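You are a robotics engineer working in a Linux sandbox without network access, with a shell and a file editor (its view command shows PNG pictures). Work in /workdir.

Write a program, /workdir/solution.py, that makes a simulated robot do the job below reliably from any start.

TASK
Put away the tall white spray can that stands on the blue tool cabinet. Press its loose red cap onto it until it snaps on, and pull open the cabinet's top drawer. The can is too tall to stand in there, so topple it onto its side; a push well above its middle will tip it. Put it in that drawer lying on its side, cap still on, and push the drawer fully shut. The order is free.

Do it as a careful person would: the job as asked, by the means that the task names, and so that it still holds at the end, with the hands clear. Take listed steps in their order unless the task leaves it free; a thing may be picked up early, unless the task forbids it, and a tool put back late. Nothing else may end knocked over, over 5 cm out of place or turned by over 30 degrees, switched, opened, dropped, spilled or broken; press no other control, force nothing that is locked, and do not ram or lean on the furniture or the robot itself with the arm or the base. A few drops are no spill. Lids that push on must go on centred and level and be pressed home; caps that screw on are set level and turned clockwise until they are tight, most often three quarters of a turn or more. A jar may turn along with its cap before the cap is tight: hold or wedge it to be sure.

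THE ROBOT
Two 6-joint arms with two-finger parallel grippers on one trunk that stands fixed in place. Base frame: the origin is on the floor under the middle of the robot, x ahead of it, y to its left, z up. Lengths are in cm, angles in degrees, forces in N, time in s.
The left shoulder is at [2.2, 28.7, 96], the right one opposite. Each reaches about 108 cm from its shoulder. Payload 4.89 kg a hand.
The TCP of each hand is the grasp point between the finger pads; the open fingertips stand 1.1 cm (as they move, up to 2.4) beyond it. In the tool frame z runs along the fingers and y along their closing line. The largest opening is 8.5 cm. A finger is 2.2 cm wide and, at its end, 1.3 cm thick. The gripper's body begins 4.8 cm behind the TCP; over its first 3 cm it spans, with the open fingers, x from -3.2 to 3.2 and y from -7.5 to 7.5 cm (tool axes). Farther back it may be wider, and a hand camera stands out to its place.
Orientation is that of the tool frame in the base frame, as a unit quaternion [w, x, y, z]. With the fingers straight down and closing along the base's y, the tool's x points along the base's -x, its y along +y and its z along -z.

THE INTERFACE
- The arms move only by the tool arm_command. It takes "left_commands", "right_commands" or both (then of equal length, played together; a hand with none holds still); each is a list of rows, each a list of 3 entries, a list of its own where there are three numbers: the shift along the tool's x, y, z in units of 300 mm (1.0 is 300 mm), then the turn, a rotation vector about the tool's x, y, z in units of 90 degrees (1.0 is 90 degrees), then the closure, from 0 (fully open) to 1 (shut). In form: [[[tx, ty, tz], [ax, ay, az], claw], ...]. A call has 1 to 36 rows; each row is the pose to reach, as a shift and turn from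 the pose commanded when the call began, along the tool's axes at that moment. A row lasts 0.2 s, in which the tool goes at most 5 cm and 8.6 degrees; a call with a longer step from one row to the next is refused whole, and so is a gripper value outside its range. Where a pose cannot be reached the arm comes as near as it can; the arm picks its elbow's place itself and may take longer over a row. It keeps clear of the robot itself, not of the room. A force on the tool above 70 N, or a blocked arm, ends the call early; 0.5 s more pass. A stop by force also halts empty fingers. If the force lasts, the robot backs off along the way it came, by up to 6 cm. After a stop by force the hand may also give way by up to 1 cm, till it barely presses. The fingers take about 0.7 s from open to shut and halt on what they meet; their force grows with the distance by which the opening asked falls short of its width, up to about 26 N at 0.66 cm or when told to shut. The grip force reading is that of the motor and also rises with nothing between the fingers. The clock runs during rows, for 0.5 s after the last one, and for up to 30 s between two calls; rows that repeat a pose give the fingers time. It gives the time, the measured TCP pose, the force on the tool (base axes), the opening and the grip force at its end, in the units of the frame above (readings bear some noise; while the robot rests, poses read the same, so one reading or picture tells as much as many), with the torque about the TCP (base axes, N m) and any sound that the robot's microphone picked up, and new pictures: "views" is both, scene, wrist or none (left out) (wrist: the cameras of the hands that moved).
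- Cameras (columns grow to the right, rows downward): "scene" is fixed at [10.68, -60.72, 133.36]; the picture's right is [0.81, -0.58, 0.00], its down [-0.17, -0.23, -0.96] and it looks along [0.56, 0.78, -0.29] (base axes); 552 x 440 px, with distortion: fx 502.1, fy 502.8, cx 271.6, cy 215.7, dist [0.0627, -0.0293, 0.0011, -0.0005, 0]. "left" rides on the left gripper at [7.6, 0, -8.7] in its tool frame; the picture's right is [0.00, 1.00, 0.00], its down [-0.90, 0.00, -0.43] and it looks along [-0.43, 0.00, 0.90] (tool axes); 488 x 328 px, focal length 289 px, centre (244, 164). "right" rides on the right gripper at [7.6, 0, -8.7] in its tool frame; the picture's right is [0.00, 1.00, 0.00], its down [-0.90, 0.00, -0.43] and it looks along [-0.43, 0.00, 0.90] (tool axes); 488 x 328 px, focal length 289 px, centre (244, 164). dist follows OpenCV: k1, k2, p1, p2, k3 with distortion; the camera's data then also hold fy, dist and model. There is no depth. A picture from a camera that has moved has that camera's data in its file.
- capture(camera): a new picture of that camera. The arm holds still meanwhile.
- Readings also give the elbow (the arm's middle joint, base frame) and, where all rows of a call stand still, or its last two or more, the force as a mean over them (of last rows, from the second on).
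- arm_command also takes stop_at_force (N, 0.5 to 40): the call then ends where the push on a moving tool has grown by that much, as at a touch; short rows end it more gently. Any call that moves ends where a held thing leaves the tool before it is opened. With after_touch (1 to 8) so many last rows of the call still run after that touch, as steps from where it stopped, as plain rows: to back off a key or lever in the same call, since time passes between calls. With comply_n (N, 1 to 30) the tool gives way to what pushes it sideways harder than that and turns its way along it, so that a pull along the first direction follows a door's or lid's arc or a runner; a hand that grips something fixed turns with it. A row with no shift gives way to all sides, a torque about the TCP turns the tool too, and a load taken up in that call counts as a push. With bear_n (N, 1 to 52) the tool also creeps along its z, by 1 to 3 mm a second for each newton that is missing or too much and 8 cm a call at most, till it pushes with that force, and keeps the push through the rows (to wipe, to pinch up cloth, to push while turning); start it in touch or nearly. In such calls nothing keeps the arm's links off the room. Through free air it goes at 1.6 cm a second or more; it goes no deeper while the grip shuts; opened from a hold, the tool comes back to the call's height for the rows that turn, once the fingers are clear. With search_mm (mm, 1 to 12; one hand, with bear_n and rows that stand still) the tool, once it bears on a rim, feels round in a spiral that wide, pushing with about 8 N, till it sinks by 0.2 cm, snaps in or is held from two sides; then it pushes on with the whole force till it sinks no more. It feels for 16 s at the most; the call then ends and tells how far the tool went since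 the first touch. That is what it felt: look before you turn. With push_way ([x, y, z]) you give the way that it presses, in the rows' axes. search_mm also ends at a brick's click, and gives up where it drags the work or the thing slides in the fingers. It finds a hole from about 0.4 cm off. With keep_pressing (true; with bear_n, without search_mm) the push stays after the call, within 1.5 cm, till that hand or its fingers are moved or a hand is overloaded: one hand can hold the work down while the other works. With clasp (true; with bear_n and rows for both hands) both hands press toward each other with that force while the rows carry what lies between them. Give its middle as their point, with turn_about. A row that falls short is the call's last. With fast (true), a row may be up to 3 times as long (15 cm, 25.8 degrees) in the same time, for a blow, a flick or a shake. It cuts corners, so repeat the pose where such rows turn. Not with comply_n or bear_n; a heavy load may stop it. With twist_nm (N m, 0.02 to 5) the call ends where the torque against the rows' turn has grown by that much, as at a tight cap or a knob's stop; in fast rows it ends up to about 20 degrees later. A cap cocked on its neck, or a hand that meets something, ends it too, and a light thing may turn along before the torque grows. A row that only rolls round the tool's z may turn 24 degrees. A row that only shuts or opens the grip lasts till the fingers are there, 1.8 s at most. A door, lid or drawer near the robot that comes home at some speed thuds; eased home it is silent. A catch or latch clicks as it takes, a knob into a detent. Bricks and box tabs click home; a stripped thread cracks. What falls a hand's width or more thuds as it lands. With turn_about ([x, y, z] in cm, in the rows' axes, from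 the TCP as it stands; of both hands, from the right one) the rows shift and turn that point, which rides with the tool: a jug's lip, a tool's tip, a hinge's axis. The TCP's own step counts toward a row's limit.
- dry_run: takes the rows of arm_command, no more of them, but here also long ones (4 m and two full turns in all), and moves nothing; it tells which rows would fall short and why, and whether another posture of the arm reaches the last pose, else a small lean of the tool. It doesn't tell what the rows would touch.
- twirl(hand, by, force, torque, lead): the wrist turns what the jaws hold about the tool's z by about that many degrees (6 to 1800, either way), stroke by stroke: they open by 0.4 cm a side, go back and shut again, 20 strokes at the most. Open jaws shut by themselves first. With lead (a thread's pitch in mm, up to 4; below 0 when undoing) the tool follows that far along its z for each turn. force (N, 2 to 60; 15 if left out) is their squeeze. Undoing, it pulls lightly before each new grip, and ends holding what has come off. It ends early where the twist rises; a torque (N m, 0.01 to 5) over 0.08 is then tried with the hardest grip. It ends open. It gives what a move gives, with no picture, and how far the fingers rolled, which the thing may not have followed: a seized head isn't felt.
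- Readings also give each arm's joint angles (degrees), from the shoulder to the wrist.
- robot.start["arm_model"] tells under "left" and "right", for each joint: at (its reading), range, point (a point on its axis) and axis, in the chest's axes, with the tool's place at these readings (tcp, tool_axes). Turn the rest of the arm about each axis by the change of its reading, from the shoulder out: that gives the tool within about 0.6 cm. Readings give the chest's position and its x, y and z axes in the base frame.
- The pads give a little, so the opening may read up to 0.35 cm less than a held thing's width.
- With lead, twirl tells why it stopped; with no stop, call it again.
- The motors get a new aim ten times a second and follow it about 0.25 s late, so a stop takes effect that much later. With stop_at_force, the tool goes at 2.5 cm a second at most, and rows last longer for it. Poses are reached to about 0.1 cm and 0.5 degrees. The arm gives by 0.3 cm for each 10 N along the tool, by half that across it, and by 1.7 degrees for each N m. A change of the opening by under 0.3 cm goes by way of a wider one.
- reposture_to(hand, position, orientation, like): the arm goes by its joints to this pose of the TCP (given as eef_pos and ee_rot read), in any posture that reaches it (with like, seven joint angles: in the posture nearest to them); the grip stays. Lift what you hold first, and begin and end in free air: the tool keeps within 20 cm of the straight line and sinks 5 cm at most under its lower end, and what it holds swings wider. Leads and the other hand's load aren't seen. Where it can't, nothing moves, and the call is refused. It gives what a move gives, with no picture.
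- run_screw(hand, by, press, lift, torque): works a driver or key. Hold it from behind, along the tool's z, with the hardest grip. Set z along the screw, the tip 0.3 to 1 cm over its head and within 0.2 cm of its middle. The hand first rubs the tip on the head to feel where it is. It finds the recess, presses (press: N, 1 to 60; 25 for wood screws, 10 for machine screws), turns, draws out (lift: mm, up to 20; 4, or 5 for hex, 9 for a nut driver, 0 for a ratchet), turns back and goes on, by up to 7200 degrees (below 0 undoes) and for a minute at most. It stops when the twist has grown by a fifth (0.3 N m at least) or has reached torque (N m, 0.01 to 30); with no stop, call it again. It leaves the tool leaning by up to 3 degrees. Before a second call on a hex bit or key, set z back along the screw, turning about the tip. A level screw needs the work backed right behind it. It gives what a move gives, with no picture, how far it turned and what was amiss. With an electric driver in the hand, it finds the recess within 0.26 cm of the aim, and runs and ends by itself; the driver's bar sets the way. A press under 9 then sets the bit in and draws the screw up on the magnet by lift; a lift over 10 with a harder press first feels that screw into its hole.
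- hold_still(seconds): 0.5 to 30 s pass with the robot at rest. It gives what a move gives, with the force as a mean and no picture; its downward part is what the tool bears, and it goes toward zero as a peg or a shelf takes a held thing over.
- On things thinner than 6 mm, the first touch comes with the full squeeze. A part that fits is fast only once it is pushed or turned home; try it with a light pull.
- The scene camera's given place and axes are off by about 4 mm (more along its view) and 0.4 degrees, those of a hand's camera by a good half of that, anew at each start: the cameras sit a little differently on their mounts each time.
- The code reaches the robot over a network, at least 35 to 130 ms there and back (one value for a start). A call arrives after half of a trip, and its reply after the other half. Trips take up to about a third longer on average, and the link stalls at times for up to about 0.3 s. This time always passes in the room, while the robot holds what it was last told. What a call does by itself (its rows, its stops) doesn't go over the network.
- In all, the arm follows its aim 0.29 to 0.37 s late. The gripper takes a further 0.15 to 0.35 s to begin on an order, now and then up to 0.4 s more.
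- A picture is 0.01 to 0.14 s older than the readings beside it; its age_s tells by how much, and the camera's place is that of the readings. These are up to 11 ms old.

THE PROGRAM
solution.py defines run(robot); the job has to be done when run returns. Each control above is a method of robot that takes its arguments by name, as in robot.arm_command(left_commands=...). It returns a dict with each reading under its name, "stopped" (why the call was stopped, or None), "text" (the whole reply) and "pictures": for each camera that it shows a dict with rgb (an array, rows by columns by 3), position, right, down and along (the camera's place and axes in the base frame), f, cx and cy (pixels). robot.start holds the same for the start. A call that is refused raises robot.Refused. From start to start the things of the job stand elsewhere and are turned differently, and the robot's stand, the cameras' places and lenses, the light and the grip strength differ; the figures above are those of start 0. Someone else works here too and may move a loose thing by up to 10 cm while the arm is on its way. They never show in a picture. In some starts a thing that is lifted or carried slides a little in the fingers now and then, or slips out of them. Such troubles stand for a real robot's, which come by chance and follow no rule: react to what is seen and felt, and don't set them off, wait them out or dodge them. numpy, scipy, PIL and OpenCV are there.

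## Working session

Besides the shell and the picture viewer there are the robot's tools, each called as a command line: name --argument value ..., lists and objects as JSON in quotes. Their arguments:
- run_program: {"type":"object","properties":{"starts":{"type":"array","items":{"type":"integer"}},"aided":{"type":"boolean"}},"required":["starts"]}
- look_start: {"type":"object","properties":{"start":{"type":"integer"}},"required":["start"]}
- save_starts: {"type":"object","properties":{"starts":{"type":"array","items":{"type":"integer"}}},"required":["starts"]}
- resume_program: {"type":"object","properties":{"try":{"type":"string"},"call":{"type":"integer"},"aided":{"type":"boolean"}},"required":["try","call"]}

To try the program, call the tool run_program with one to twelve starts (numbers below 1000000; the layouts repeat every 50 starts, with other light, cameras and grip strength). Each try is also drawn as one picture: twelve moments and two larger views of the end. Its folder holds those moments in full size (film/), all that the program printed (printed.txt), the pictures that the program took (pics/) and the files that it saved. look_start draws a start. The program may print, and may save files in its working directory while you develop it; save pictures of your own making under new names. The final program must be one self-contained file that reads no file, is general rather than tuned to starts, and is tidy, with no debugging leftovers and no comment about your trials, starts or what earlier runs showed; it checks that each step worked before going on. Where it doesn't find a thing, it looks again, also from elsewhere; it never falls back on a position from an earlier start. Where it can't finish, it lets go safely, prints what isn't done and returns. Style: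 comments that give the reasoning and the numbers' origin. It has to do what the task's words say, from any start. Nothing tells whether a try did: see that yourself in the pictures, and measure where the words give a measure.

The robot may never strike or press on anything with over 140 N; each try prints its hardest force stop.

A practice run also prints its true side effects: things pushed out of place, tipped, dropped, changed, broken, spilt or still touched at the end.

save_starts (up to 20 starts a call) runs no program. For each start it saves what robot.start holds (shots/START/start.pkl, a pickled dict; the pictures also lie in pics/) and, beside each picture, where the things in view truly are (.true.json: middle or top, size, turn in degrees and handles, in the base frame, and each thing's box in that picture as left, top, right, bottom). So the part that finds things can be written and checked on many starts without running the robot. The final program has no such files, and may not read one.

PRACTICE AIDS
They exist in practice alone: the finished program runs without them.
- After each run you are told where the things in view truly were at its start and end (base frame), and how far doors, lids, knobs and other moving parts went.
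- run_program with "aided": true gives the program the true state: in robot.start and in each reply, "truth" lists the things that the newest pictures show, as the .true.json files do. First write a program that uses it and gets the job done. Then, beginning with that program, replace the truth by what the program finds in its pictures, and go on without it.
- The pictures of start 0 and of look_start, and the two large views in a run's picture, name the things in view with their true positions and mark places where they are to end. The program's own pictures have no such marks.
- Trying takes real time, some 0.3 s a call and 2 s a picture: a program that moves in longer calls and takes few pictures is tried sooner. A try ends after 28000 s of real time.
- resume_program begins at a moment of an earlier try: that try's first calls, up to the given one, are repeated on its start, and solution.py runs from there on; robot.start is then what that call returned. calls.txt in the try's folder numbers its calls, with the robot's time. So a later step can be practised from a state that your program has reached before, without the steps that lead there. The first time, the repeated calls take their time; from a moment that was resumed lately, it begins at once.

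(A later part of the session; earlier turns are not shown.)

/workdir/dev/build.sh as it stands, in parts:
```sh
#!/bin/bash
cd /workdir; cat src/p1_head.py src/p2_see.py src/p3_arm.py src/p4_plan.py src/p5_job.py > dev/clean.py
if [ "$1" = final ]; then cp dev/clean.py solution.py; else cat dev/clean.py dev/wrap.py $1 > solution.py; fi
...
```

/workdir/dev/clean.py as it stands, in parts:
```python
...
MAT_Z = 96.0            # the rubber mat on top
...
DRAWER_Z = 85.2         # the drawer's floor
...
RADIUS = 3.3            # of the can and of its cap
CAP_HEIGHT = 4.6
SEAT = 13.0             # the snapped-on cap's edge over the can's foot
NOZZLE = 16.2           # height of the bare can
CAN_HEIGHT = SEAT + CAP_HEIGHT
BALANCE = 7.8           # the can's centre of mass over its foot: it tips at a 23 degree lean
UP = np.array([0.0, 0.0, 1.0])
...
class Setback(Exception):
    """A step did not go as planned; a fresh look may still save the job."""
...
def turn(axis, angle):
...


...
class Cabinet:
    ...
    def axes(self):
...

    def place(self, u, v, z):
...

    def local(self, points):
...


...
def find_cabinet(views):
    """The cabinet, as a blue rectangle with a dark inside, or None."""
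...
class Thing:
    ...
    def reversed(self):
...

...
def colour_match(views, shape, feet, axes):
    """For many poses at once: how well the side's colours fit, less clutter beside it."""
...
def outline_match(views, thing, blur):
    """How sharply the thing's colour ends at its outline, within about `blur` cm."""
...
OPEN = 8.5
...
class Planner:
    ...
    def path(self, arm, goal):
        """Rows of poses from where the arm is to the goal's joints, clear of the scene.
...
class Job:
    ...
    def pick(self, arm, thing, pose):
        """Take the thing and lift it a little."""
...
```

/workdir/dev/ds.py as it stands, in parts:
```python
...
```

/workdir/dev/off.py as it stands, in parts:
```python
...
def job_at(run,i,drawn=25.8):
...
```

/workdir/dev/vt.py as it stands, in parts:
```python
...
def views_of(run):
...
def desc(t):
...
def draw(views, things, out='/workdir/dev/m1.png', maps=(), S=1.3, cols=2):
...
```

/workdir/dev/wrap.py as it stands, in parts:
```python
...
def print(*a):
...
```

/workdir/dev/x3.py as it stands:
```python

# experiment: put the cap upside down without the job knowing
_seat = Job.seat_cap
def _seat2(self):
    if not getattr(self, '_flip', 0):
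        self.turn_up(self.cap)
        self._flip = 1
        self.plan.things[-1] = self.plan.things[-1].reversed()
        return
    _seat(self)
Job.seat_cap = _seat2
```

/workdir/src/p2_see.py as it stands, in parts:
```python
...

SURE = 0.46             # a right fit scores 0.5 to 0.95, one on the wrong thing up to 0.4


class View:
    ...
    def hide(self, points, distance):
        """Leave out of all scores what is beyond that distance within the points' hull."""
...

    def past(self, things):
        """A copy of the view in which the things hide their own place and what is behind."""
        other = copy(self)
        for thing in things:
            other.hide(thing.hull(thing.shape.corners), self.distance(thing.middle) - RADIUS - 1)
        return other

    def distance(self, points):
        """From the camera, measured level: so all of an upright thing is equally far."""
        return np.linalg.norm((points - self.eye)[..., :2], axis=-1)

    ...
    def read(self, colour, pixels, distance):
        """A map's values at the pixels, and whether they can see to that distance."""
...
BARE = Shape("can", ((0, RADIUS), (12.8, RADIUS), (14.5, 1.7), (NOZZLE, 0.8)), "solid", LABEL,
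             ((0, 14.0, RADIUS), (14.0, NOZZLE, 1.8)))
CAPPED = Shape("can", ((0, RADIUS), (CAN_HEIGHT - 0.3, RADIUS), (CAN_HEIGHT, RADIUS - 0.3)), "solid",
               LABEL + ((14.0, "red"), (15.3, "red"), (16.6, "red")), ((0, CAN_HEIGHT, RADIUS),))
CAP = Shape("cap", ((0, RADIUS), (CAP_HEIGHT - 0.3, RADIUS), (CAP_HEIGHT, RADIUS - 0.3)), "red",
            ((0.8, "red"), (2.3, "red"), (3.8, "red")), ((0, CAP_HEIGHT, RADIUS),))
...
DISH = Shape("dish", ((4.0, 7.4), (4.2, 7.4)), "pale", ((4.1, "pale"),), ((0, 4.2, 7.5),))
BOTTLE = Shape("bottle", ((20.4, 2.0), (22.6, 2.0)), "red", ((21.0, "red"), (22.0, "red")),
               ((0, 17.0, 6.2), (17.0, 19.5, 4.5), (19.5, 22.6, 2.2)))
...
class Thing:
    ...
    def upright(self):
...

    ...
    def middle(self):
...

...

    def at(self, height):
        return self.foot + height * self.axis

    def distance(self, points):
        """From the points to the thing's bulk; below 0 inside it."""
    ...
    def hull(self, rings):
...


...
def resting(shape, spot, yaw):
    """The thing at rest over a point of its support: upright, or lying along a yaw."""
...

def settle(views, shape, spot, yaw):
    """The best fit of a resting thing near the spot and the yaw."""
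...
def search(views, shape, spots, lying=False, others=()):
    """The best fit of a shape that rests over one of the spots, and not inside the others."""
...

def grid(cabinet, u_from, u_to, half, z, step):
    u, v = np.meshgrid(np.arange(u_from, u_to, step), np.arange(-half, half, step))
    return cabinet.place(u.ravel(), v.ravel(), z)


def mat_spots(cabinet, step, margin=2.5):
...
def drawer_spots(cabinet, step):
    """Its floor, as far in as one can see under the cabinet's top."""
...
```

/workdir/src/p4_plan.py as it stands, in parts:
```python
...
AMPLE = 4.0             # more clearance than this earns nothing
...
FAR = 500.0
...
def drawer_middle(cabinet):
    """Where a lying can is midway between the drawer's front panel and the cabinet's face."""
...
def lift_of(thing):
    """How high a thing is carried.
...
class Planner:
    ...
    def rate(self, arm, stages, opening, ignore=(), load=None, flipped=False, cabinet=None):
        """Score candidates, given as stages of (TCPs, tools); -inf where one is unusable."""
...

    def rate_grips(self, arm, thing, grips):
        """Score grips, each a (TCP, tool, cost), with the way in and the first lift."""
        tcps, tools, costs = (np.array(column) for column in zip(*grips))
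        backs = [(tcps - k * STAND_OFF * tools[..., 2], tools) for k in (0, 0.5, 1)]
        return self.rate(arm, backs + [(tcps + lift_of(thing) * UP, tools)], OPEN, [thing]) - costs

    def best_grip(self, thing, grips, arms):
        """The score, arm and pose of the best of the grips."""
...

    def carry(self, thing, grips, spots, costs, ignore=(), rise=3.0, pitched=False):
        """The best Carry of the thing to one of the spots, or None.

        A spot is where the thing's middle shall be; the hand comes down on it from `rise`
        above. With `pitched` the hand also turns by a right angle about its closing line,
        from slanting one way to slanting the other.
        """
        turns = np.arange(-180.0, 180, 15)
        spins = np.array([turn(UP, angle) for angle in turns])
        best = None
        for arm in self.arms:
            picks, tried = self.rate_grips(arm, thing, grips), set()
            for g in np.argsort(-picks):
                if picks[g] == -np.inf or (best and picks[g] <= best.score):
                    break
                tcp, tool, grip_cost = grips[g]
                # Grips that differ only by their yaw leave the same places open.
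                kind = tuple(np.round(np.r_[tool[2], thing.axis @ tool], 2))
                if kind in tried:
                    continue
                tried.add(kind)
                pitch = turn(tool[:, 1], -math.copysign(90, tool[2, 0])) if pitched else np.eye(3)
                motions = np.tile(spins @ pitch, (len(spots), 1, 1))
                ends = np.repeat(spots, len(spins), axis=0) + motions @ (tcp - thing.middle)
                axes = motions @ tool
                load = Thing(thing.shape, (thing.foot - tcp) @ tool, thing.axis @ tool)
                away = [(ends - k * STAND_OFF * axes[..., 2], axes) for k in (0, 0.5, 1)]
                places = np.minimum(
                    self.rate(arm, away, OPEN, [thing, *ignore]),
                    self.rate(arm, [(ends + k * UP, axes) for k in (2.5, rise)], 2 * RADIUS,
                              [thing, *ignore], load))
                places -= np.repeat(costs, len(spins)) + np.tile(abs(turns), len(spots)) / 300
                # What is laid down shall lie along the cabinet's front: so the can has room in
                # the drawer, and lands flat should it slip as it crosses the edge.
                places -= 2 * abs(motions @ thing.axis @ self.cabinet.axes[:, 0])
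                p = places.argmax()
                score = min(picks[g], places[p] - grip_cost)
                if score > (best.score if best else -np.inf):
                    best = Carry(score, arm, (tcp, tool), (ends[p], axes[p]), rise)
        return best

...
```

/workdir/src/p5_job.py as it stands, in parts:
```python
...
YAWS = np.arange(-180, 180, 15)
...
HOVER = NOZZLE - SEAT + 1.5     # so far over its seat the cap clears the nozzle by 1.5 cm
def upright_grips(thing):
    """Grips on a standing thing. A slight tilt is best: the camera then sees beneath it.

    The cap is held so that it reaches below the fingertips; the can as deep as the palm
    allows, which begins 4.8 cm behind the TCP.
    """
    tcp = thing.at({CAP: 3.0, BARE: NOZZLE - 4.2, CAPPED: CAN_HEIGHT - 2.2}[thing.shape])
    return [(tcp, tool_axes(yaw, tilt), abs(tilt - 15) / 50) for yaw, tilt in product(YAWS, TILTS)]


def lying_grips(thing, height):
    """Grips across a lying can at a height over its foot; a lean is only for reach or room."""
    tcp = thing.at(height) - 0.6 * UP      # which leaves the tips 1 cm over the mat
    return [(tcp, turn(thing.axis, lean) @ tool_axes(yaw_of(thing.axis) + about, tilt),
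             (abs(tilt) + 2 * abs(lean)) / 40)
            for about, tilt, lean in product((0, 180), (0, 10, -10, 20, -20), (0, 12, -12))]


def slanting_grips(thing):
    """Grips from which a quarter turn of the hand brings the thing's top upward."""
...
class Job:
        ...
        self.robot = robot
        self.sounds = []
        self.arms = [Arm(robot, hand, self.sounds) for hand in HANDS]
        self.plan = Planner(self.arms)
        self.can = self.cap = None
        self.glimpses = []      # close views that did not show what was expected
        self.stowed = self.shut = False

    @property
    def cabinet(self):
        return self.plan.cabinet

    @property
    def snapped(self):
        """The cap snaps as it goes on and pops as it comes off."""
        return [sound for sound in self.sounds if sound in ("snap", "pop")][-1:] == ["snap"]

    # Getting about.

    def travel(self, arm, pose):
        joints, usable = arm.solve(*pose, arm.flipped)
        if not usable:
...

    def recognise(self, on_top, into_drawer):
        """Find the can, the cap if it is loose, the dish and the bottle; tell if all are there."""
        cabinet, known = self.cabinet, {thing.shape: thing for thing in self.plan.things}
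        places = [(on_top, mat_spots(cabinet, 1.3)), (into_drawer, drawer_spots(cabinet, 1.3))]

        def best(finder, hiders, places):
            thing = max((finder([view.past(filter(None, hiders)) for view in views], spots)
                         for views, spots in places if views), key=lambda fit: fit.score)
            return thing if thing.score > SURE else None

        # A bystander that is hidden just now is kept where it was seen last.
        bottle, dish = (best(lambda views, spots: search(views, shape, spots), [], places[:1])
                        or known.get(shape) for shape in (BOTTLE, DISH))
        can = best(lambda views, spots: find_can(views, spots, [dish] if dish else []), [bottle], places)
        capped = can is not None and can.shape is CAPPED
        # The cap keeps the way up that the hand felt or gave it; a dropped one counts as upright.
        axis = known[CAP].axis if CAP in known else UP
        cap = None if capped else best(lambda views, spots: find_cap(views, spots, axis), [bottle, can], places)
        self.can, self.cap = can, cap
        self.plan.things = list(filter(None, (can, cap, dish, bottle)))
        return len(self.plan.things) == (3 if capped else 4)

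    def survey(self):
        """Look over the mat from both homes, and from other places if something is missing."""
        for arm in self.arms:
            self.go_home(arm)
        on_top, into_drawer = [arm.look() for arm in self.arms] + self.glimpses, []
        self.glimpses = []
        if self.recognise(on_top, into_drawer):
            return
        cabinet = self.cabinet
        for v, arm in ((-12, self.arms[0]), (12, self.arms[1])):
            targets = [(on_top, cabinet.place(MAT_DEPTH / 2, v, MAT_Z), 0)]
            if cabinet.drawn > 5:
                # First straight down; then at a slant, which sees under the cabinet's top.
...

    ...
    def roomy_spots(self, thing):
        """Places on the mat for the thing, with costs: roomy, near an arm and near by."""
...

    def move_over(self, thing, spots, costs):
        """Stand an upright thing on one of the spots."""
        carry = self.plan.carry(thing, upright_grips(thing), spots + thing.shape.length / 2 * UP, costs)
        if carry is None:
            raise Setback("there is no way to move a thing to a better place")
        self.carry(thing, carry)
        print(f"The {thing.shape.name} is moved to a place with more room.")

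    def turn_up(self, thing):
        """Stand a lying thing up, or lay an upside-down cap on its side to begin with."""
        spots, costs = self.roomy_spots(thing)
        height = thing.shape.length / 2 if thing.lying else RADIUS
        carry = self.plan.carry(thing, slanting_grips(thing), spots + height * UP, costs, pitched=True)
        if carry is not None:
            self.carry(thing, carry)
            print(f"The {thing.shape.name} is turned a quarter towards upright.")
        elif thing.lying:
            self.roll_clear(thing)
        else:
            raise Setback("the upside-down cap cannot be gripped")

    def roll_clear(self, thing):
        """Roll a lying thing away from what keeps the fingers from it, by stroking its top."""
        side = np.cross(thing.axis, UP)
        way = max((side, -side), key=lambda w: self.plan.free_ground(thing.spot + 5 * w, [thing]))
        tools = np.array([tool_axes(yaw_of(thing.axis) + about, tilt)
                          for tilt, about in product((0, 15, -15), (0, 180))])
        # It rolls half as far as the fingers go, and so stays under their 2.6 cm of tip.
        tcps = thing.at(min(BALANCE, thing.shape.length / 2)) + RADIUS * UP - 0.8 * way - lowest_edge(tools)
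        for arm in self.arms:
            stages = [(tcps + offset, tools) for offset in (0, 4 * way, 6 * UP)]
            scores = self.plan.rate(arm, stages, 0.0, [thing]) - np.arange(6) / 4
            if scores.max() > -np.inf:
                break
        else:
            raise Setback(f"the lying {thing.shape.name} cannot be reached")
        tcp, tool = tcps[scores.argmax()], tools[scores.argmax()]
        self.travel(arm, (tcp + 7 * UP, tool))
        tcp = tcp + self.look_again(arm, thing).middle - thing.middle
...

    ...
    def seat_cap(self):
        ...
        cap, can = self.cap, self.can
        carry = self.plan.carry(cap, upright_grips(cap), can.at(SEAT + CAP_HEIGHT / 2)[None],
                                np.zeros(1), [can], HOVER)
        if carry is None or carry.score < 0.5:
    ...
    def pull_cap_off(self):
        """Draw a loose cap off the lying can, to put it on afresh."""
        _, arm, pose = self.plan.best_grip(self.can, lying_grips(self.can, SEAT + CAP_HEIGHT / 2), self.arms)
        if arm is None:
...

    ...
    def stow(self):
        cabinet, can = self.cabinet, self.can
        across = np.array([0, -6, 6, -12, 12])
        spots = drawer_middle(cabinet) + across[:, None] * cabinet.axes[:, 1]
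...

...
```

View /workdir/dev/m1.png

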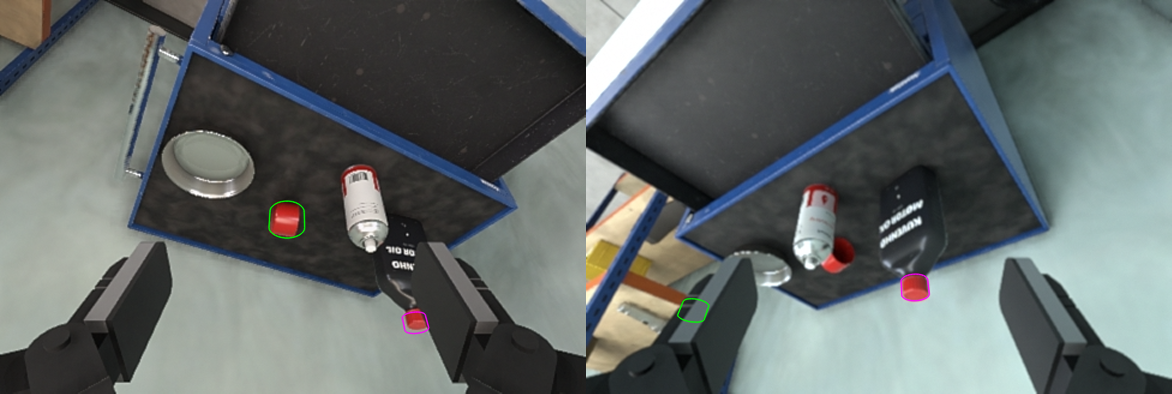

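```bash
cd /workdir; cp -r src dev/src_v2; python3 - <<'E'
def sub(p, old, new):
    s=open(p).read(); assert s.count(old)==1, (p, old[:50], s.count(old)); open(p,'w').write(s.replace(old,new))
def between(p, a, b, new):
    s=open(p).read(); i=s.index(a); j=s.index(b,i); open(p,'w').write(s[:i]+new+s[j:])

see,plan,job='src/p2_see.py','src/p4_plan.py','src/p5_job.py'
between(see,'    def past(self, things):','    def distance(self, points):\n        """From the camera','''    def past(self, things, depth=RADIUS + 1):
        """A copy of the view in which things hide all from that depth before their middle."""
        other = copy(self)
        for thing in filter(None, things):
            other.hide(thing.hull(thing.shape.corners), self.distance(thing.middle) - depth)
        return other

''')
sub(see,'def grid(cabinet,','''def find_bystander(views, shape, spots, before):
    """The dish or the bottle: where it was before if it is still seen there or is hidden."""
    found = before and settle(views, shape, before.spot, None)
    if not found or found.score < SURE:
        found = search(views, shape, spots)
    return found if found.score > SURE else before


def grid(cabinet,''')
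between(job,'    def recognise(self','    def survey(self','''    def recognise(self, on_top, into_drawer):
        """Find the can, the cap if it is loose, the dish and the bottle; tell if all are there."""
        known = {thing.shape: thing for thing in self.plan.things}
        mat = mat_spots(self.cabinet, 1.3)
        places = [(on_top, mat), (into_drawer, drawer_spots(self.cabinet, 1.3))]

        def best(finder, hiders, *more):
            thing = max((finder([view.past(hiders) for view in views], spots, *more)
                         for views, spots in places if views), key=lambda fit: fit.score)
            return thing if thing.score > SURE else None

        dish, bottle = find_bystander(on_top, DISH, mat, known.get(DISH)), known.get(BOTTLE)
        # The cap keeps the way up that the hand felt or gave it; a dropped one counts as upright.
        axis = known[CAP].axis if CAP in known else UP
        # The bottle hides what is behind it, while the red of the can or the cap could pass
        # for the bottle's screw cap. So the two searches take turns until they agree.
        for _ in range(2):
            can = best(find_can, [bottle], [dish] if dish else [])
            capped = can is not None and can.shape is CAPPED
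            cap = None if capped else best(find_cap, [bottle, can], axis)
            before = bottle
            bottle = find_bystander([view.past([can, cap], FAR) for view in on_top], BOTTLE, mat, before)
            if bottle is before or (before and np.linalg.norm(bottle.foot - before.foot) < 2):
                break
        self.can, self.cap = can, cap
        self.plan.things = list(filter(None, (can, cap, dish, bottle)))
        return len(self.plan.things) == (3 if capped else 4)

''')

# carry takes goals
between(plan,'    def carry(self, thing, grips','        turns = np.arange(-180.0, 180, 15)','''    def carry(self, thing, grips, goals, costs, ignore=(), rise=3.0, pitched=False):
        """The best Carry of the thing to one of the goals, or None.

        A goal is the thing as it shall rest; the hand comes down on it from `rise` above.
        With `pitched` the hand also turns by a right angle about its closing line, from
        slanting one way to slanting the other.
        """
''')
sub(plan,'''        spins = np.array([turn(UP, angle) for angle in turns])
        best = None
''','''        spins = np.array([turn(UP, angle) for angle in turns])
        middles = np.repeat([goal.middle for goal in goals], len(turns), axis=0)
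        wanted = np.repeat([goal.axis for goal in goals], len(turns), axis=0)
        costs = np.repeat(costs, len(turns)) + np.tile(abs(turns), len(goals)) / 300
        best = None
''')
sub(plan,'''                motions = np.tile(spins @ pitch, (len(spots), 1, 1))
                ends = np.repeat(spots, len(spins), axis=0) + motions @ (tcp - thing.middle)
''','''                motions = np.tile(spins @ pitch, (len(goals), 1, 1))
                ends = middles + motions @ (tcp - thing.middle)
''')
between(plan,'                places -= np.repeat(costs','                p = places.argmax()','''                places -= costs + 2 * np.linalg.norm(motions @ thing.axis - wanted, axis=1)
''')
sub(plan,'''    def rate_grips(self, arm, thing, grips):''','''    def rate_grips(self, arm, thing, grips, ignore=()):''')
sub(plan,'''        return self.rate(arm, backs + [(tcps + lift_of(thing) * UP, tools)], OPEN, [thing]) - costs''','''        lifted = (tcps + lift_of(thing) * UP, tools)
        return self.rate(arm, [*backs, lifted], OPEN, [thing, *ignore]) - costs''')

sub(see,'''    def at(self, height):''','''    def moved_to(self, spot):
        return Thing(self.shape, self.foot + spot - self.spot, self.axis)

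    def at(self, height):''')
sub(job,'''    tcp = thing.at({CAP: 3.0, BARE: NOZZLE - 4.2, CAPPED: CAN_HEIGHT - 2.2}[thing.shape])''','''    tcp = thing.spot + {CAP: 3.0, BARE: NOZZLE - 4.2, CAPPED: CAN_HEIGHT - 2.2}[thing.shape] * UP''')
between(job,'    def move_over(self','    def roll_clear(self','''    def move_over(self, thing, spots, costs):
        """Put a standing thing on one of the spots."""
        carry = self.plan.carry(thing, upright_grips(thing), list(map(thing.moved_to, spots)), costs)
        if carry is None:
            raise Setback("there is no way to move a thing to a better place")
        self.carry(thing, carry)
        print(f"The {thing.shape.name} is moved to a place with more room.")

    def handy_poses(self, thing):
        """Lying poses, with costs, from which the thing could be stood up."""
        options = []
        for (spot, cost), yaw in product(zip(*self.roomy_spots(thing)), YAWS[::2]):
            pose = resting(thing.shape, spot, yaw)
            grips = slanting_grips(pose)
            score = max(self.plan.rate_grips(arm, pose, grips, [thing]).max() for arm in self.arms)
            options.append((cost + AMPLE - max(score, -AMPLE), pose))
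        costs, poses = zip(*sorted(options, key=lambda option: option[0])[:24])
        return poses, np.array(costs) - costs[0]

    def turn_up(self, thing):
        """Bring a lying or upside-down thing one step nearer to standing on its foot."""
        if thing.lying:
            spots, costs = self.roomy_spots(thing)
            goals = [resting(thing.shape, spot, None) for spot in spots]
            carry = self.plan.carry(thing, slanting_grips(thing), goals, costs, pitched=True)
            # Where a slanting hand has no room, a plumb one first lays it another way.
            carry = carry or self.plan.carry(thing, lying_grips(thing), *self.handy_poses(thing))
        else:
            carry = self.plan.carry(thing, slanting_grips(thing), *self.handy_poses(thing), pitched=True)
        if carry is not None:
            self.carry(thing, carry)
            print(f"The {thing.shape.name} is turned, in order to stand it up.")
        elif thing.lying:
            self.roll_clear(thing)
        else:
            self.move_over(thing, *self.roomy_spots(thing))

''')
between(job,'def lying_grips','    return [(tcp, turn(thing.axis, lean)','''def lying_grips(thing, centre=None):
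    """Grips across a lying thing, at its balance point; a lean is only for reach or room."""
    tcp = (thing.balance if centre is None else centre) - 0.6 * UP     # the tips 1 cm over the mat
''')
sub(see,'''    @property
    def spot(self):''','''    @property
    def balance(self):
        return self.middle if self.shape is CAP else self.at(BALANCE)

    @property
    def spot(self):''')
sub(job,'thing.at(min(BALANCE, thing.shape.length / 2)) + RADIUS','thing.balance + RADIUS')
sub(job,'''        _, arm, pose = self.plan.best_grip(self.can, lying_grips(self.can, SEAT + CAP_HEIGHT / 2), self.arms)''','''        grips = lying_grips(self.can, self.can.at(SEAT + CAP_HEIGHT / 2))
        _, arm, pose = self.plan.best_grip(self.can, grips, self.arms)''')
sub(job,'''        carry = self.plan.carry(cap, upright_grips(cap), can.at(SEAT + CAP_HEIGHT / 2)[None],
                                np.zeros(1), [can], HOVER)''','''        carry = self.plan.carry(cap, upright_grips(cap), [cap.moved_to(can.at(SEAT))], [0], [can], HOVER)''')
between(job,'        across = np.array([0, -6, 6, -12, 12])','        if carry is None:\n            self.roll_clear(can)','''        goals, costs = [], []
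        # Along the drawer's front the can has room, and lands flat should it slip at the edge.
        for across, yaw in product((0, -6, 6, -12, 12), (90, -90)):
            spot = drawer_middle(cabinet) + across * cabinet.axes[:, 1] - RADIUS * UP
            goals.append(resting(CAPPED, spot, cabinet.yaw + yaw))
            costs.append((abs(across) + np.linalg.norm(spot - can.spot)) / 40)
        carry = self.plan.carry(can, lying_grips(can), goals, costs, rise=MAT_Z - DRAWER_Z + lift_of(can))
''')
E
dev/build.sh dev/x3.py; cat dev/ev.py dev/off.py
```

```text
import sys; sys.path.insert(0,'/workdir/dev')
from ds import *
from multiprocessing import Pool
EXTRA={'025_start6':[88.6,9.6],'025_start5':[85.3,4.2],'023_start12':[78.3,-21.7]}
def cases(pattern):
    C=[]
    for n,P in load(pattern):
        seen=[]
        for i in pairs(P):
            T=truth_of(P[i:i+2])
            if 'can' not in T or T['can']['centre'][2]<96: continue
            c=np.array(T['can']['centre']); capped=np.linalg.norm(c-T['cap']['centre'])<7.5 if 'cap' in T else i>7
            key=(i==0,capped,tuple(np.round(c/3)))
            if key in seen: continue
            seen.append(key); C.append((n,P[:2],P[i:i+2],i,c,capped))
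    for n,xy in EXTRA.items():
        P=pickle.load(open(f'/workdir/runs/{n}/views.pkl','rb'))
        for i in (0,3): C.append((n,P[:2],P[i:i+2],i,np.array(xy+[104.1]),False))
    return C
def one(c):
    n,P0,Ps,i,centre,capped=c
    cab=find_cabinet([View(*p) for p in P0]); vs=[View(*p) for p in Ps]
    job=Job.__new__(Job); job.plan=Planner([]); job.plan.cabinet=cab
    job.recognise(vs,[]); f=job.can
    ok=f is not None and (f.shape is CAPPED)==capped and np.linalg.norm(f.at(8.1)-centre)<1.5
    T=truth_of(list(P0)+list(Ps)); got={t.shape.name:t for t in job.plan.things}
    for k in ('dish','bottle','cap'):
        if k in T and not (k=='cap' and (capped or i>3)) and (k not in got or np.linalg.norm((got[k].middle-T[k]['centre'])[:2])>1.5): print(n,i,k,T[k]['centre'],desc(got.get(k)))
    # the can painted out: what is found then?
    g=None
    if ok:
        for v in vs:
            w=v.past([Thing(f.shape,f.foot,f.axis)]); m=(w.sight<999)&(v.sight>999); m=cv2.dilate(m.astype(np.uint8),np.ones((3,3)))
            for k in v.maps: v.maps[k]=cv2.inpaint((v.maps[k]*255).astype(np.uint8),m,2,cv2.INPAINT_NS).astype(np.float32)/255
        clean.SURE=0.0; job.plan.things=[]; job.recognise(vs,[]); g=job.can; clean.SURE=SURE
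    return n,i,ok,desc(f),f.score if f else 0,desc(g),g.score if g else 0
if __name__=='__main__':
    R=Pool(2).map(one,cases(sys.argv[1]))
    print(len(R),'bad:',[r[:2]+(r[3],) for r in R if not r[2]])
    print('true low',[(r[0][4:],r[1],r[3]) for r in sorted([r for r in R if r[2]],key=lambda r:r[4])[:6]])
    print('false high',[(r[0][4:],r[1],r[5]) for r in sorted(R,key=lambda r:-r[6])[:6]], 'median',np.median([r[6] for r in R]))
import sys; sys.path.insert(0,'/workdir/dev')
from ds import *
class FakeRobot:
    class Refused(Exception): pass
    start=pickle.load(open('/workdir/shots/0/start.pkl','rb'))
Arm.can_follow=lambda s,rows: True
def job_at(run,i,drawn=25.8):
    V=views_of(run); job=Job(FakeRobot()); job.plan.cabinet=find_cabinet(V[:2]); job.cabinet.drawn=drawn
    P=pickle.load(open(sorted(glob.glob(f'/workdir/runs/{run}*'),key=len)[0]+'/views.pkl','rb'))
    job.recognise(V[i:i+2],[])
    for arm,p in zip(job.arms,P[i:i+2]): arm.aim=(p[1],p[2]); arm.home=arm.joints
    return job
def hold(job,thing,c):
    arm=c.arm; tcp,tool=c.pick
    arm.load=Thing(thing.shape,(thing.foot-tcp)@tool,thing.axis@tool); arm.aim=(tcp+lift_of(thing)*UP,tool); job.plan.things.remove(thing)
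    return arm.solve(c.place[0]+c.rise*UP,c.place[1])[0]
```

```bash
cd /workdir; cat > dev/t1.py <<'E'
import sys,time; sys.path.insert(0,'/workdir/dev')
from off import *
for run,i in (('032_start2',6),('032_start2',9),('032_start39',6),('032_start3',6)):
    t0=time.time(); job=job_at(run,i); print(run,[desc(t) for t in job.plan.things],f'{time.time()-t0:.1f}s')
    for rev in (0,1):
        if rev: 
            k=job.plan.things.index(job.cap); job.cap=job.plan.things[k]=job.cap.reversed()
        job.carry=lambda t,c: print('  carry',round(c.score,1),c.arm.hand,c.pick[0].round(1),c.pick[1][:,2].round(2),c.place[0].round(1),c.place[1][:,2].round(2),'axis after',(c.place[1]@c.pick[1].T@t.axis).round(2))
        job.roll_clear=lambda t: print('  roll')
        t0=time.time(); job.turn_up(job.cap); print(f'   {time.time()-t0:.1f}s')
E
python3 dev/t1.py | grep -v "in order"; time python3 dev/ev.py '0[23][0-9]*' 2>&1 | tail -20
```

```text
032_start2 ['BARE[63.0, -1.8, 104.1]s0.71', 'CAP[76.5, -10.2, 99.3]ax[-0.18, 0.98, 0.0]s0.75', 'DISH[69.8, -28.1, 98.1]s0.75', 'BOTTLE[70.8, 13.1, 107.3]s0.71'] 7.8s
  carry 1.3 right [76.5 -9.9 99.8] [ 0.08 -0.42 -0.91] [ 61.4 -13.2  98.6] [ 0.89  0.16 -0.42] axis after [ 0. -0.  1.]
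   0.1s
  carry 1.6 right [ 76.6 -10.6  99.7] [-0.13  0.7  -0.71] [ 76.6 -10.4  98.7] [ 0.64  0.3  -0.71] axis after [-0.  0.  1.]
   0.2s
032_start2 ['BARE[63.0, -1.8, 104.1]s0.73', 'CAP[81.4, -7.6, 99.3]ax[-0.14, 0.99, 0.0]s0.80', 'DISH[69.8, -28.1, 98.1]s0.73', 'BOTTLE[73.2, 12.5, 107.3]s0.73'] 8.1s
  carry 1.8 right [81.4 -7.6 98.7] [ 0.  0. -1.] [ 80.  -10.2  98.7] [ 0.  0. -1.] axis after [-0.92 -0.39  0.  ]
   2.5s
  carry 1.6 right [81.4 -8.  99.7] [-0.1   0.7  -0.71] [ 79.6 -10.4  98.7] [ 0.65  0.28 -0.71] axis after [ 0. -0.  1.]
   0.3s
032_start39 ['BARE[63.8, 11.3, 104.1]s0.82', 'CAP[58.9, -7.9, 99.3]ax[0.07, 1.0, 0.0]s0.87', 'DISH[77.7, -17.9, 98.1]s0.79', 'BOTTLE[77.6, 23.1, 107.3]s0.88'] 10.2s
  carry 2.3 left [58.9 -7.9 98.7] [ 0.  0. -1.] [60.6 -8.3 98.7] [ 0.  0. -1.] axis after [-0.83  0.56  0.  ]
   4.5s
  carry 1.7 right [58.8 -8.4 99.7] [ 0.05  0.71 -0.71] [60.4 -7.9 98.7] [ 0.31 -0.64 -0.71] axis after [ 0. -0.  1.]
   0.6s
032_start3 ['BARE[60.7, -23.8, 104.1]s0.73', 'CAP[64.2, -10.0, 99.3]ax[0.06, 1.0, 0.0]s0.93', 'DISH[76.2, -22.9, 98.1]s0.64', 'BOTTLE[75.9, 18.0, 107.3]s0.85'] 10.0s
  carry 1.6 right [64.2 -9.6 99.7] [-0.04 -0.71 -0.71] [68.  -4.3 98.7] [ 0.53  0.47 -0.71] axis after [-0. -0.  1.]
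   0.6s
  carry 2.1 left [ 64.2 -10.   98.7] [ 0.  0. -1.] [65.3 -7.  98.7] [ 0.  0. -1.] axis after [ 0.84 -0.55  0.  ]
   2.9s
Still running in the background as job /tmp/bash_jobs.1000/804407fcfdef (pid 5782).
```

```bash
cat /tmp/bash_jobs.1000/804407fcfdef/stdout | tail -n +22; ps aux | grep ev.py | head; uptime
```

```text
agent     6012  0.0  0.0   4320  2684 ?        S    13:30   0:00 grep ev.py
 13:30:34 up  4:25,  0 users,  load average: 2.08, 2.04, 1.57
```

```bash
cat /tmp/bash_jobs.1000/804407fcfdef/stdout | tail -n +21 | cut -c1-600
```

```text
156 bad: [('026_start16', 9, 'BARE[61.1, 6.2, 104.1]s0.85'), ('027_start6', 0, 'BARE[93.7, 8.5, 99.3]ax[0.98, -0.18, 0.0]s0.53'), ('029_start6', 0, 'None'), ('032_start2', 9, 'BARE[63.0, -1.8, 104.1]s0.73'), ('032_start3', 9, 'BARE[60.7, -23.8, 104.1]s0.73'), ('032_start38', 9, 'BARE[81.7, -4.2, 104.1]s0.63'), ('032_start39', 9, 'BARE[63.7, 11.3, 104.1]s0.83'), ('025_start6', 0, 'None')]
true low [('start28', 3, 'BARE[85.8, 0.1, 104.1]s0.55'), ('start6', 3, 'BARE[88.3, 9.5, 104.1]s0.56'), ('start6', 3, 'BARE[88.3, 9.5, 104.1]s0.56'), ('start32', 11, 'CAPPED[80.5, 5.3, 99.3]ax[0.9, 0.43, 0.0]s0.60'), ('start27', 14, 'CAPPED[79.1, 6.9, 99.3]ax[-0.85, -0.52, 0.0]s0.61'), ('start38', 3, 'BARE[81.8, -4.1, 104.1]s0.62')]
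false high [('start33', 0, 'CAPPED[80.5, -16.1, 99.3]ax[-0.66, 0.75, 0.0]s0.43'), ('start19', 3, 'CAPPED[74.3, -9.6, 99.3]ax[-0.79, 0.62, 0.0]s0.41'), ('start25', 3, 'CAPPED[69.2, -15.3, 99.3]ax[-0.76, 0.65, 0.0]s0.41'), ('start22', 3, 'CAPPED[77.2, -3.6, 99.3]ax[-0.8, 0.61, 0.0]s0.38'), ('start33', 0, 'CAPPED[82.8, -11.2, 99.3]ax[-1.0, -0.07, 0.0]s0.38'), ('start33', 3, 'CAPPED[79.8, -16.3, 99.3]ax[-0.55, 0.84, 0.0]s0.38')] median 0.23514893651008606
```

```bash
cd /workdir; cat > dev/t2.py <<'E'
import sys,time; sys.path.insert(0,'/workdir/dev')
from off import *
out=[]
for run in ('029_start6','026_start28','032_start38','025_start5'):
  V=views_of(run); cab=find_cabinet(V[:2])
  for i in (0,3):
    vs=V[i:i+2]; sp=mat_spots(cab,1.3)
    b=search(vs,BOTTLE,sp); d=search(vs,DISH,sp); ws=[v.past([b]) for v in vs]
    F=[search(ws,s,sp,l,[d]) for s,l in product((BARE,CAPPED),(False,True))]
    print(run,i,[desc(f) for f in F], 'u',cab.local(F[0].foot)[0].round(1),[round(float(outline_match([w],F[0],0.4)),2) for w in ws],[round(float(colour_match([w],BARE,F[0].foot[None],UP[None])[0]),2) for w in ws])
    if run=='029_start6' and i==3: draw(vs,F[:2],maps=1,S=1.2)
E
python3 dev/t2.py
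```

```text
029_start6 0 ['BARE[88.9, 9.4, 104.1]s0.51', 'BARE[93.5, 8.5, 99.3]ax[0.98, -0.18, 0.0]s0.53', 'CAPPED[88.8, 9.4, 104.8]s0.35', 'CAPPED[77.6, -11.1, 99.3]ax[-0.57, 0.82, 0.0]s0.42'] u 34.5 [0.41, 0.38] [0.49, 0.67]
029_start6 3 ['BARE[88.3, 9.5, 104.1]s0.56', 'BARE[91.5, 12.2, 99.3]ax[0.78, 0.63, 0.0]s0.48', 'CAPPED[88.3, 9.5, 104.8]s0.35', 'CAPPED[89.1, 10.2, 99.3]ax[-0.77, -0.64, 0.0]s0.30'] u 33.9 [0.46, 0.27] [0.87, 0.66]
026_start28 0 ['BARE[85.6, 0.1, 104.1]s0.63', 'BARE[90.6, -0.3, 99.3]ax[0.99, -0.12, 0.0]s0.48', 'CAPPED[85.6, 0.1, 104.8]s0.45', 'CAPPED[76.8, -3.2, 99.3]ax[-0.87, -0.49, 0.0]s0.39'] u 36.4 [0.5, 0.47] [0.84, 0.71]
026_start28 3 ['BARE[85.8, 0.1, 104.1]s0.55', 'BARE[89.7, -2.6, 99.3]ax[0.83, -0.56, 0.0]s0.42', 'CAPPED[85.8, 0.1, 104.8]s0.35', 'CAPPED[79.2, -2.9, 99.3]ax[-0.91, -0.41, 0.0]s0.35'] u 36.6 [0.4, 0.39] [0.71, 0.71]
032_start38 0 ['BARE[81.7, -4.2, 104.1]s0.64', 'BARE[86.2, -2.9, 99.3]ax[0.97, 0.26, 0.0]s0.47', 'CAPPED[81.7, -4.1, 104.8]s0.45', 'CAPPED[61.9, -11.7, 99.3]ax[0.98, 0.22, 0.0]s0.34'] u 32.5 [0.53, 0.53] [0.83, 0.65]
032_start38 3 ['BARE[81.8, -4.1, 104.1]s0.62', 'BARE[80.5, -5.1, 99.3]ax[-0.82, -0.57, 0.0]s0.34', 'CAPPED[81.8, -4.1, 104.8]s0.40', 'CAPPED[73.4, -7.5, 99.3]ax[-0.94, -0.34, 0.0]s0.35'] u 32.5 [0.48, 0.49] [0.76, 0.74]
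025_start5 0 ['BARE[85.6, 4.3, 104.1]s0.69', 'BARE[90.3, 3.6, 99.3]ax[0.99, -0.16, 0.0]s0.49', 'CAPPED[85.6, 4.3, 104.8]s0.49', 'CAPPED[90.7, 6.0, 99.3]ax[0.94, 0.33, 0.0]s0.38'] u 26.4 [0.63, 0.62] [0.75, 0.77]
025_start5 3 ['BARE[85.7, 4.4, 104.1]s0.67', 'BARE[86.2, 4.6, 99.3]ax[-0.85, -0.52, 0.0]s0.51', 'CAPPED[85.7, 4.4, 104.8]s0.44', 'CAPPED[90.0, 7.7, 99.3]ax[0.79, 0.61, 0.0]s0.39'] u 26.4 [0.58, 0.56] [0.77, 0.76]
```

View /workdir/dev/m1.png

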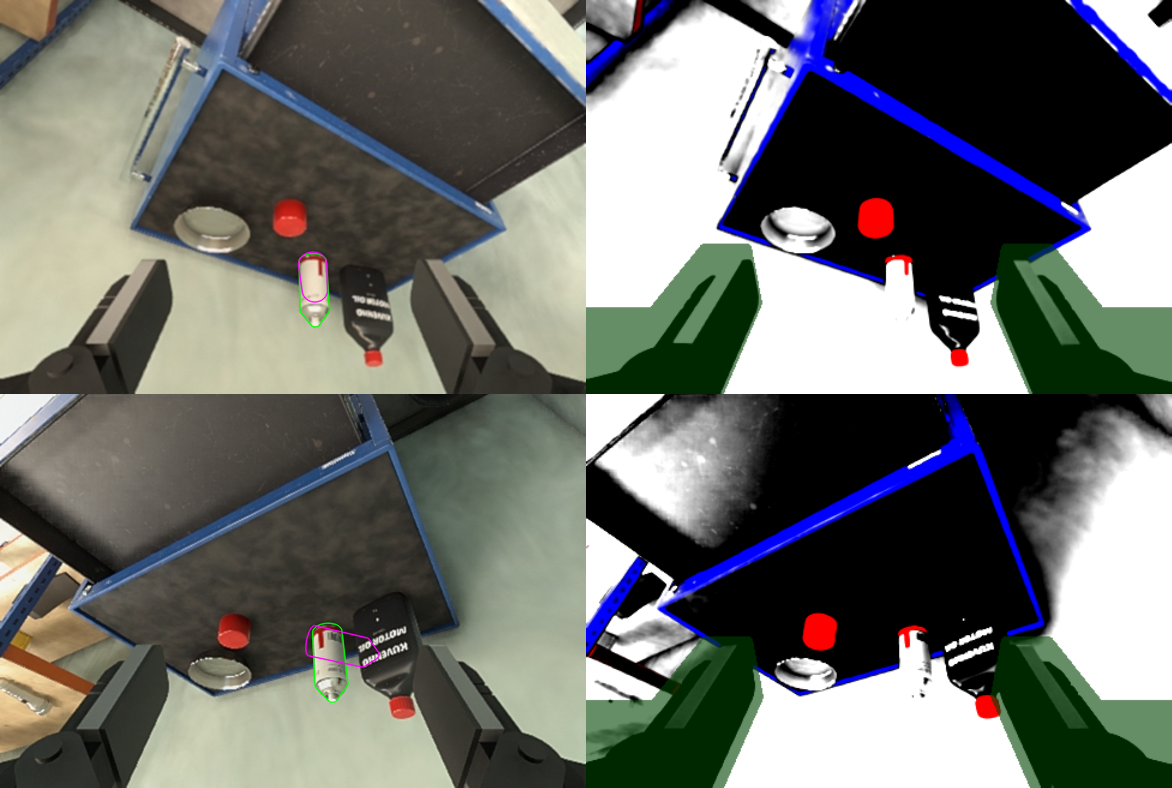

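```bash
cd /workdir; cat > dev/ed.py <<'E'
def sub(p, old, new):
    s=open(p).read(); assert s.count(old)==1, (p, old[:50], s.count(old)); open(p,'w').write(s.replace(old,new))
def between(p, a, b, new):
    s=open(p).read(); i=s.index(a); j=s.index(b,i); open(p,'w').write(s[:i]+new+s[j:])
head,see,arm,plan,job=('/workdir/src/'+f for f in ('p1_head.py','p2_see.py','p3_arm.py','p4_plan.py','p5_job.py'))
E
python3 - <<'E'
import sys; sys.path.insert(0,'/workdir/dev')
from ed import *
sub(see,'''on the wrong thing up to 0.4
''','''on the wrong thing up to 0.4
PLAIN = 0.6             # a fit of the can in the wrong pose stays under this
''')
sub(job,'''            can = best(find_can, [bottle], [dish] if dish else [])''','''            can = best(find_can, [bottle], list(filter(None, (dish, bottle))))''')
sub(job,'''        return len(self.plan.things) == (3 if capped else 4)''','''        return len(self.plan.things) == (3 if capped else 4) and can.score > PLAIN''')
sub(job,'''the dish and the bottle; tell if all are there."""''','''the dish and the bottle; tell if all is plain."""''')
sub(job,'''from other places if something is missing."""''','''from other places if something is in doubt."""''')
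E
dev/build.sh dev/x3.py
```

```text
(no output)
```

run_program --starts '[2,39,3,56]' --aided true

```text
start 2: the program ran to its end; ended at 327 s after 245 calls; force stops 0; side effects: none; picture: runs/033_start2/film.png
truly, at the start (base frame, cm): penetrating oil can middle [63.0, -1.9, 104.1], turned -166.0 degrees; top tool cabinet drawer middle [66.5, -3.0, 87.2], slid to 0.0 (shut 0.0, open 37.5); lid middle [70.4, 13.2, 117.5], turned -78.0 degrees; lid middle [60.0, -15.8, 98.3], turned 90.0 degrees; motor oil bottle middle [70.4, 13.2, 107.1], turned -78.0 degrees
truly, at the end (base frame, cm): penetrating oil can middle [63.0, -1.9, 104.1], turned -166.0 degrees; top tool cabinet drawer middle [40.7, -3.0, 87.2], slid to 25.86 (shut 0.0, open 37.5); lid middle [70.4, 13.2, 117.5], turned -78.0 degrees
truly, parts that move: top tool cabinet drawer slides from 0 (shut) to 375 (open) mm: 0 at the start, 0 to 258.6 on the way, 258.6 at the end; second tool cabinet drawer slides from 0 (shut) to 375 (open) mm: 0 at the start, 0 to 0 on the way, 0 at the end; third tool cabinet drawer slides from 0 (shut) to 375 (open) mm: 0 at the start, 0 to 0 on the way, 0 at the end; fourth tool cabinet drawer slides from 0 (shut) to 375 (open) mm: 0 at the start, 0 to 0 on the way, 0 at the end
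Setback: no clear path for the right arm
Setback: a thing is not as it was seen
Setback: the cap stands upside down
Setback: a thing is not as it was seen
Setback: the cap stands upside down
Setback: no clear path for the right arm
Setback: no clear path for the right arm
Setback: no clear path for the right arm
Setback: no clear path for the right arm
Setback: no clear path for the right arm
Not done: snapping the cap on, laying the can in the drawer, shutting the drawer.

start 39: the program ran to its end; ended at 687 s after 353 calls; force stops 0; side effects: none; picture: runs/033_start39/film.png
truly, at the start (base frame, cm): penetrating oil can middle [63.7, 11.4, 104.1], turned -20.0 degrees; top tool cabinet drawer middle [61.5, 2.0, 87.2], slid to 0.0 (shut 0.0, open 37.5); lid middle [77.4, 23.0, 117.5], turned -78.0 degrees; motor oil bottle middle [77.4, 23.0, 107.1], turned -78.0 degrees; lid middle [67.0, -6.0, 98.3], turned 90.0 degrees
truly, at the end (base frame, cm): penetrating oil can middle [63.7, 3.6, 88.5], turned -180.0 degrees; top tool cabinet drawer middle [61.5, 2.0, 87.2], slid to -0.0 (shut 0.0, open 37.5); lid middle [77.4, 23.0, 117.5], turned -78.0 degrees
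truly, parts that move: top tool cabinet drawer slides from 0 (shut) to 375 (open) mm: 0 at the start, 0 to 259.4 on the way, -0 at the end; second tool cabinet drawer slides from 0 (shut) to 375 (open) mm: 0 at the start, 0 to 0 on the way, 0 at the end; third tool cabinet drawer slides from 0 (shut) to 375 (open) mm: 0 at the start, 0 to 0 on the way, 0 at the end; fourth tool cabinet drawer slides from 0 (shut) to 375 (open) mm: 0 at the start, 0 to 0 on the way, 0 at the end
Setback: the cap stands upside down

start 3: the program ran to its end; ended at 417 s after 200 calls; force stops 0; side effects: none; picture: runs/033_start3/film.png
truly, at the start (base frame, cm): penetrating oil can middle [60.7, -23.8, 104.1], turned -30.0 degrees; top tool cabinet drawer middle [66.5, -3.0, 87.2], slid to 0.0 (shut 0.0, open 37.5); lid middle [76.3, 18.0, 117.5], turned -78.0 degrees; lid middle [65.9, -11.0, 98.3], turned 90.0 degrees
truly, at the end (base frame, cm): penetrating oil can middle [60.7, -23.8, 104.1], turned -30.0 degrees; top tool cabinet drawer middle [40.7, -3.0, 87.2], slid to 25.82 (shut 0.0, open 37.5); lid middle [76.3, 18.0, 117.5], turned -78.0 degrees
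truly, parts that move: top tool cabinet drawer slides from 0 (shut) to 375 (open) mm: 0 at the start, 0 to 258.2 on the way, 258.2 at the end; second tool cabinet drawer slides from 0 (shut) to 375 (open) mm: 0 at the start, 0 to 0 on the way, 0 at the end; third tool cabinet drawer slides from 0 (shut) to 375 (open) mm: 0 at the start, 0 to 0 on the way, 0 at the end; fourth tool cabinet drawer slides from 0 (shut) to 375 (open) mm: 0 at the start, 0 to 0 on the way, 0 at the end
Setback: the cap stands upside down
Setback: a thing is not as it was seen
Setback: a thing is not as it was seen
Setback: a thing is not as it was seen
Setback: a thing is not as it was seen
Setback: a thing is not as it was seen
Setback: a thing is not as it was seen
Setback: a thing is not as it was seen
Setback: a thing is not as it was seen
Setback: a thing is not as it was seen
Not done: snapping the cap on, laying the can in the drawer, shutting the drawer.

start 56: the program ran to its end; ended at 531 s after 245 calls; force stops 0; side effects: none; picture: runs/033_start56/film.png
truly, at the start (base frame, cm): penetrating oil can middle [88.6, 9.6, 104.1], turned 94.0 degrees; top tool cabinet drawer middle [66.5, 2.0, 87.2], slid to 0.0 (shut 0.0, open 37.5); lid middle [75.3, -6.0, 98.3], turned 90.0 degrees
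truly, at the end (base frame, cm): penetrating oil can middle [67.9, 2.4, 88.5], turned 173.0 degrees; top tool cabinet drawer middle [66.5, 2.0, 87.2], slid to -0.0 (shut 0.0, open 37.5)
truly, parts that move: top tool cabinet drawer slides from 0 (shut) to 375 (open) mm: 0 at the start, 0 to 258.3 on the way, -0 at the end; second tool cabinet drawer slides from 0 (shut) to 375 (open) mm: 0 at the start, 0 to 0 on the way, 0 at the end; third tool cabinet drawer slides from 0 (shut) to 375 (open) mm: 0 at the start, 0 to 0 on the way, 0 at the end; fourth tool cabinet drawer slides from 0 (shut) to 375 (open) mm: 0 at the start, 0 to 0 on the way, 0 at the end
Setback: the cap stands upside down
```

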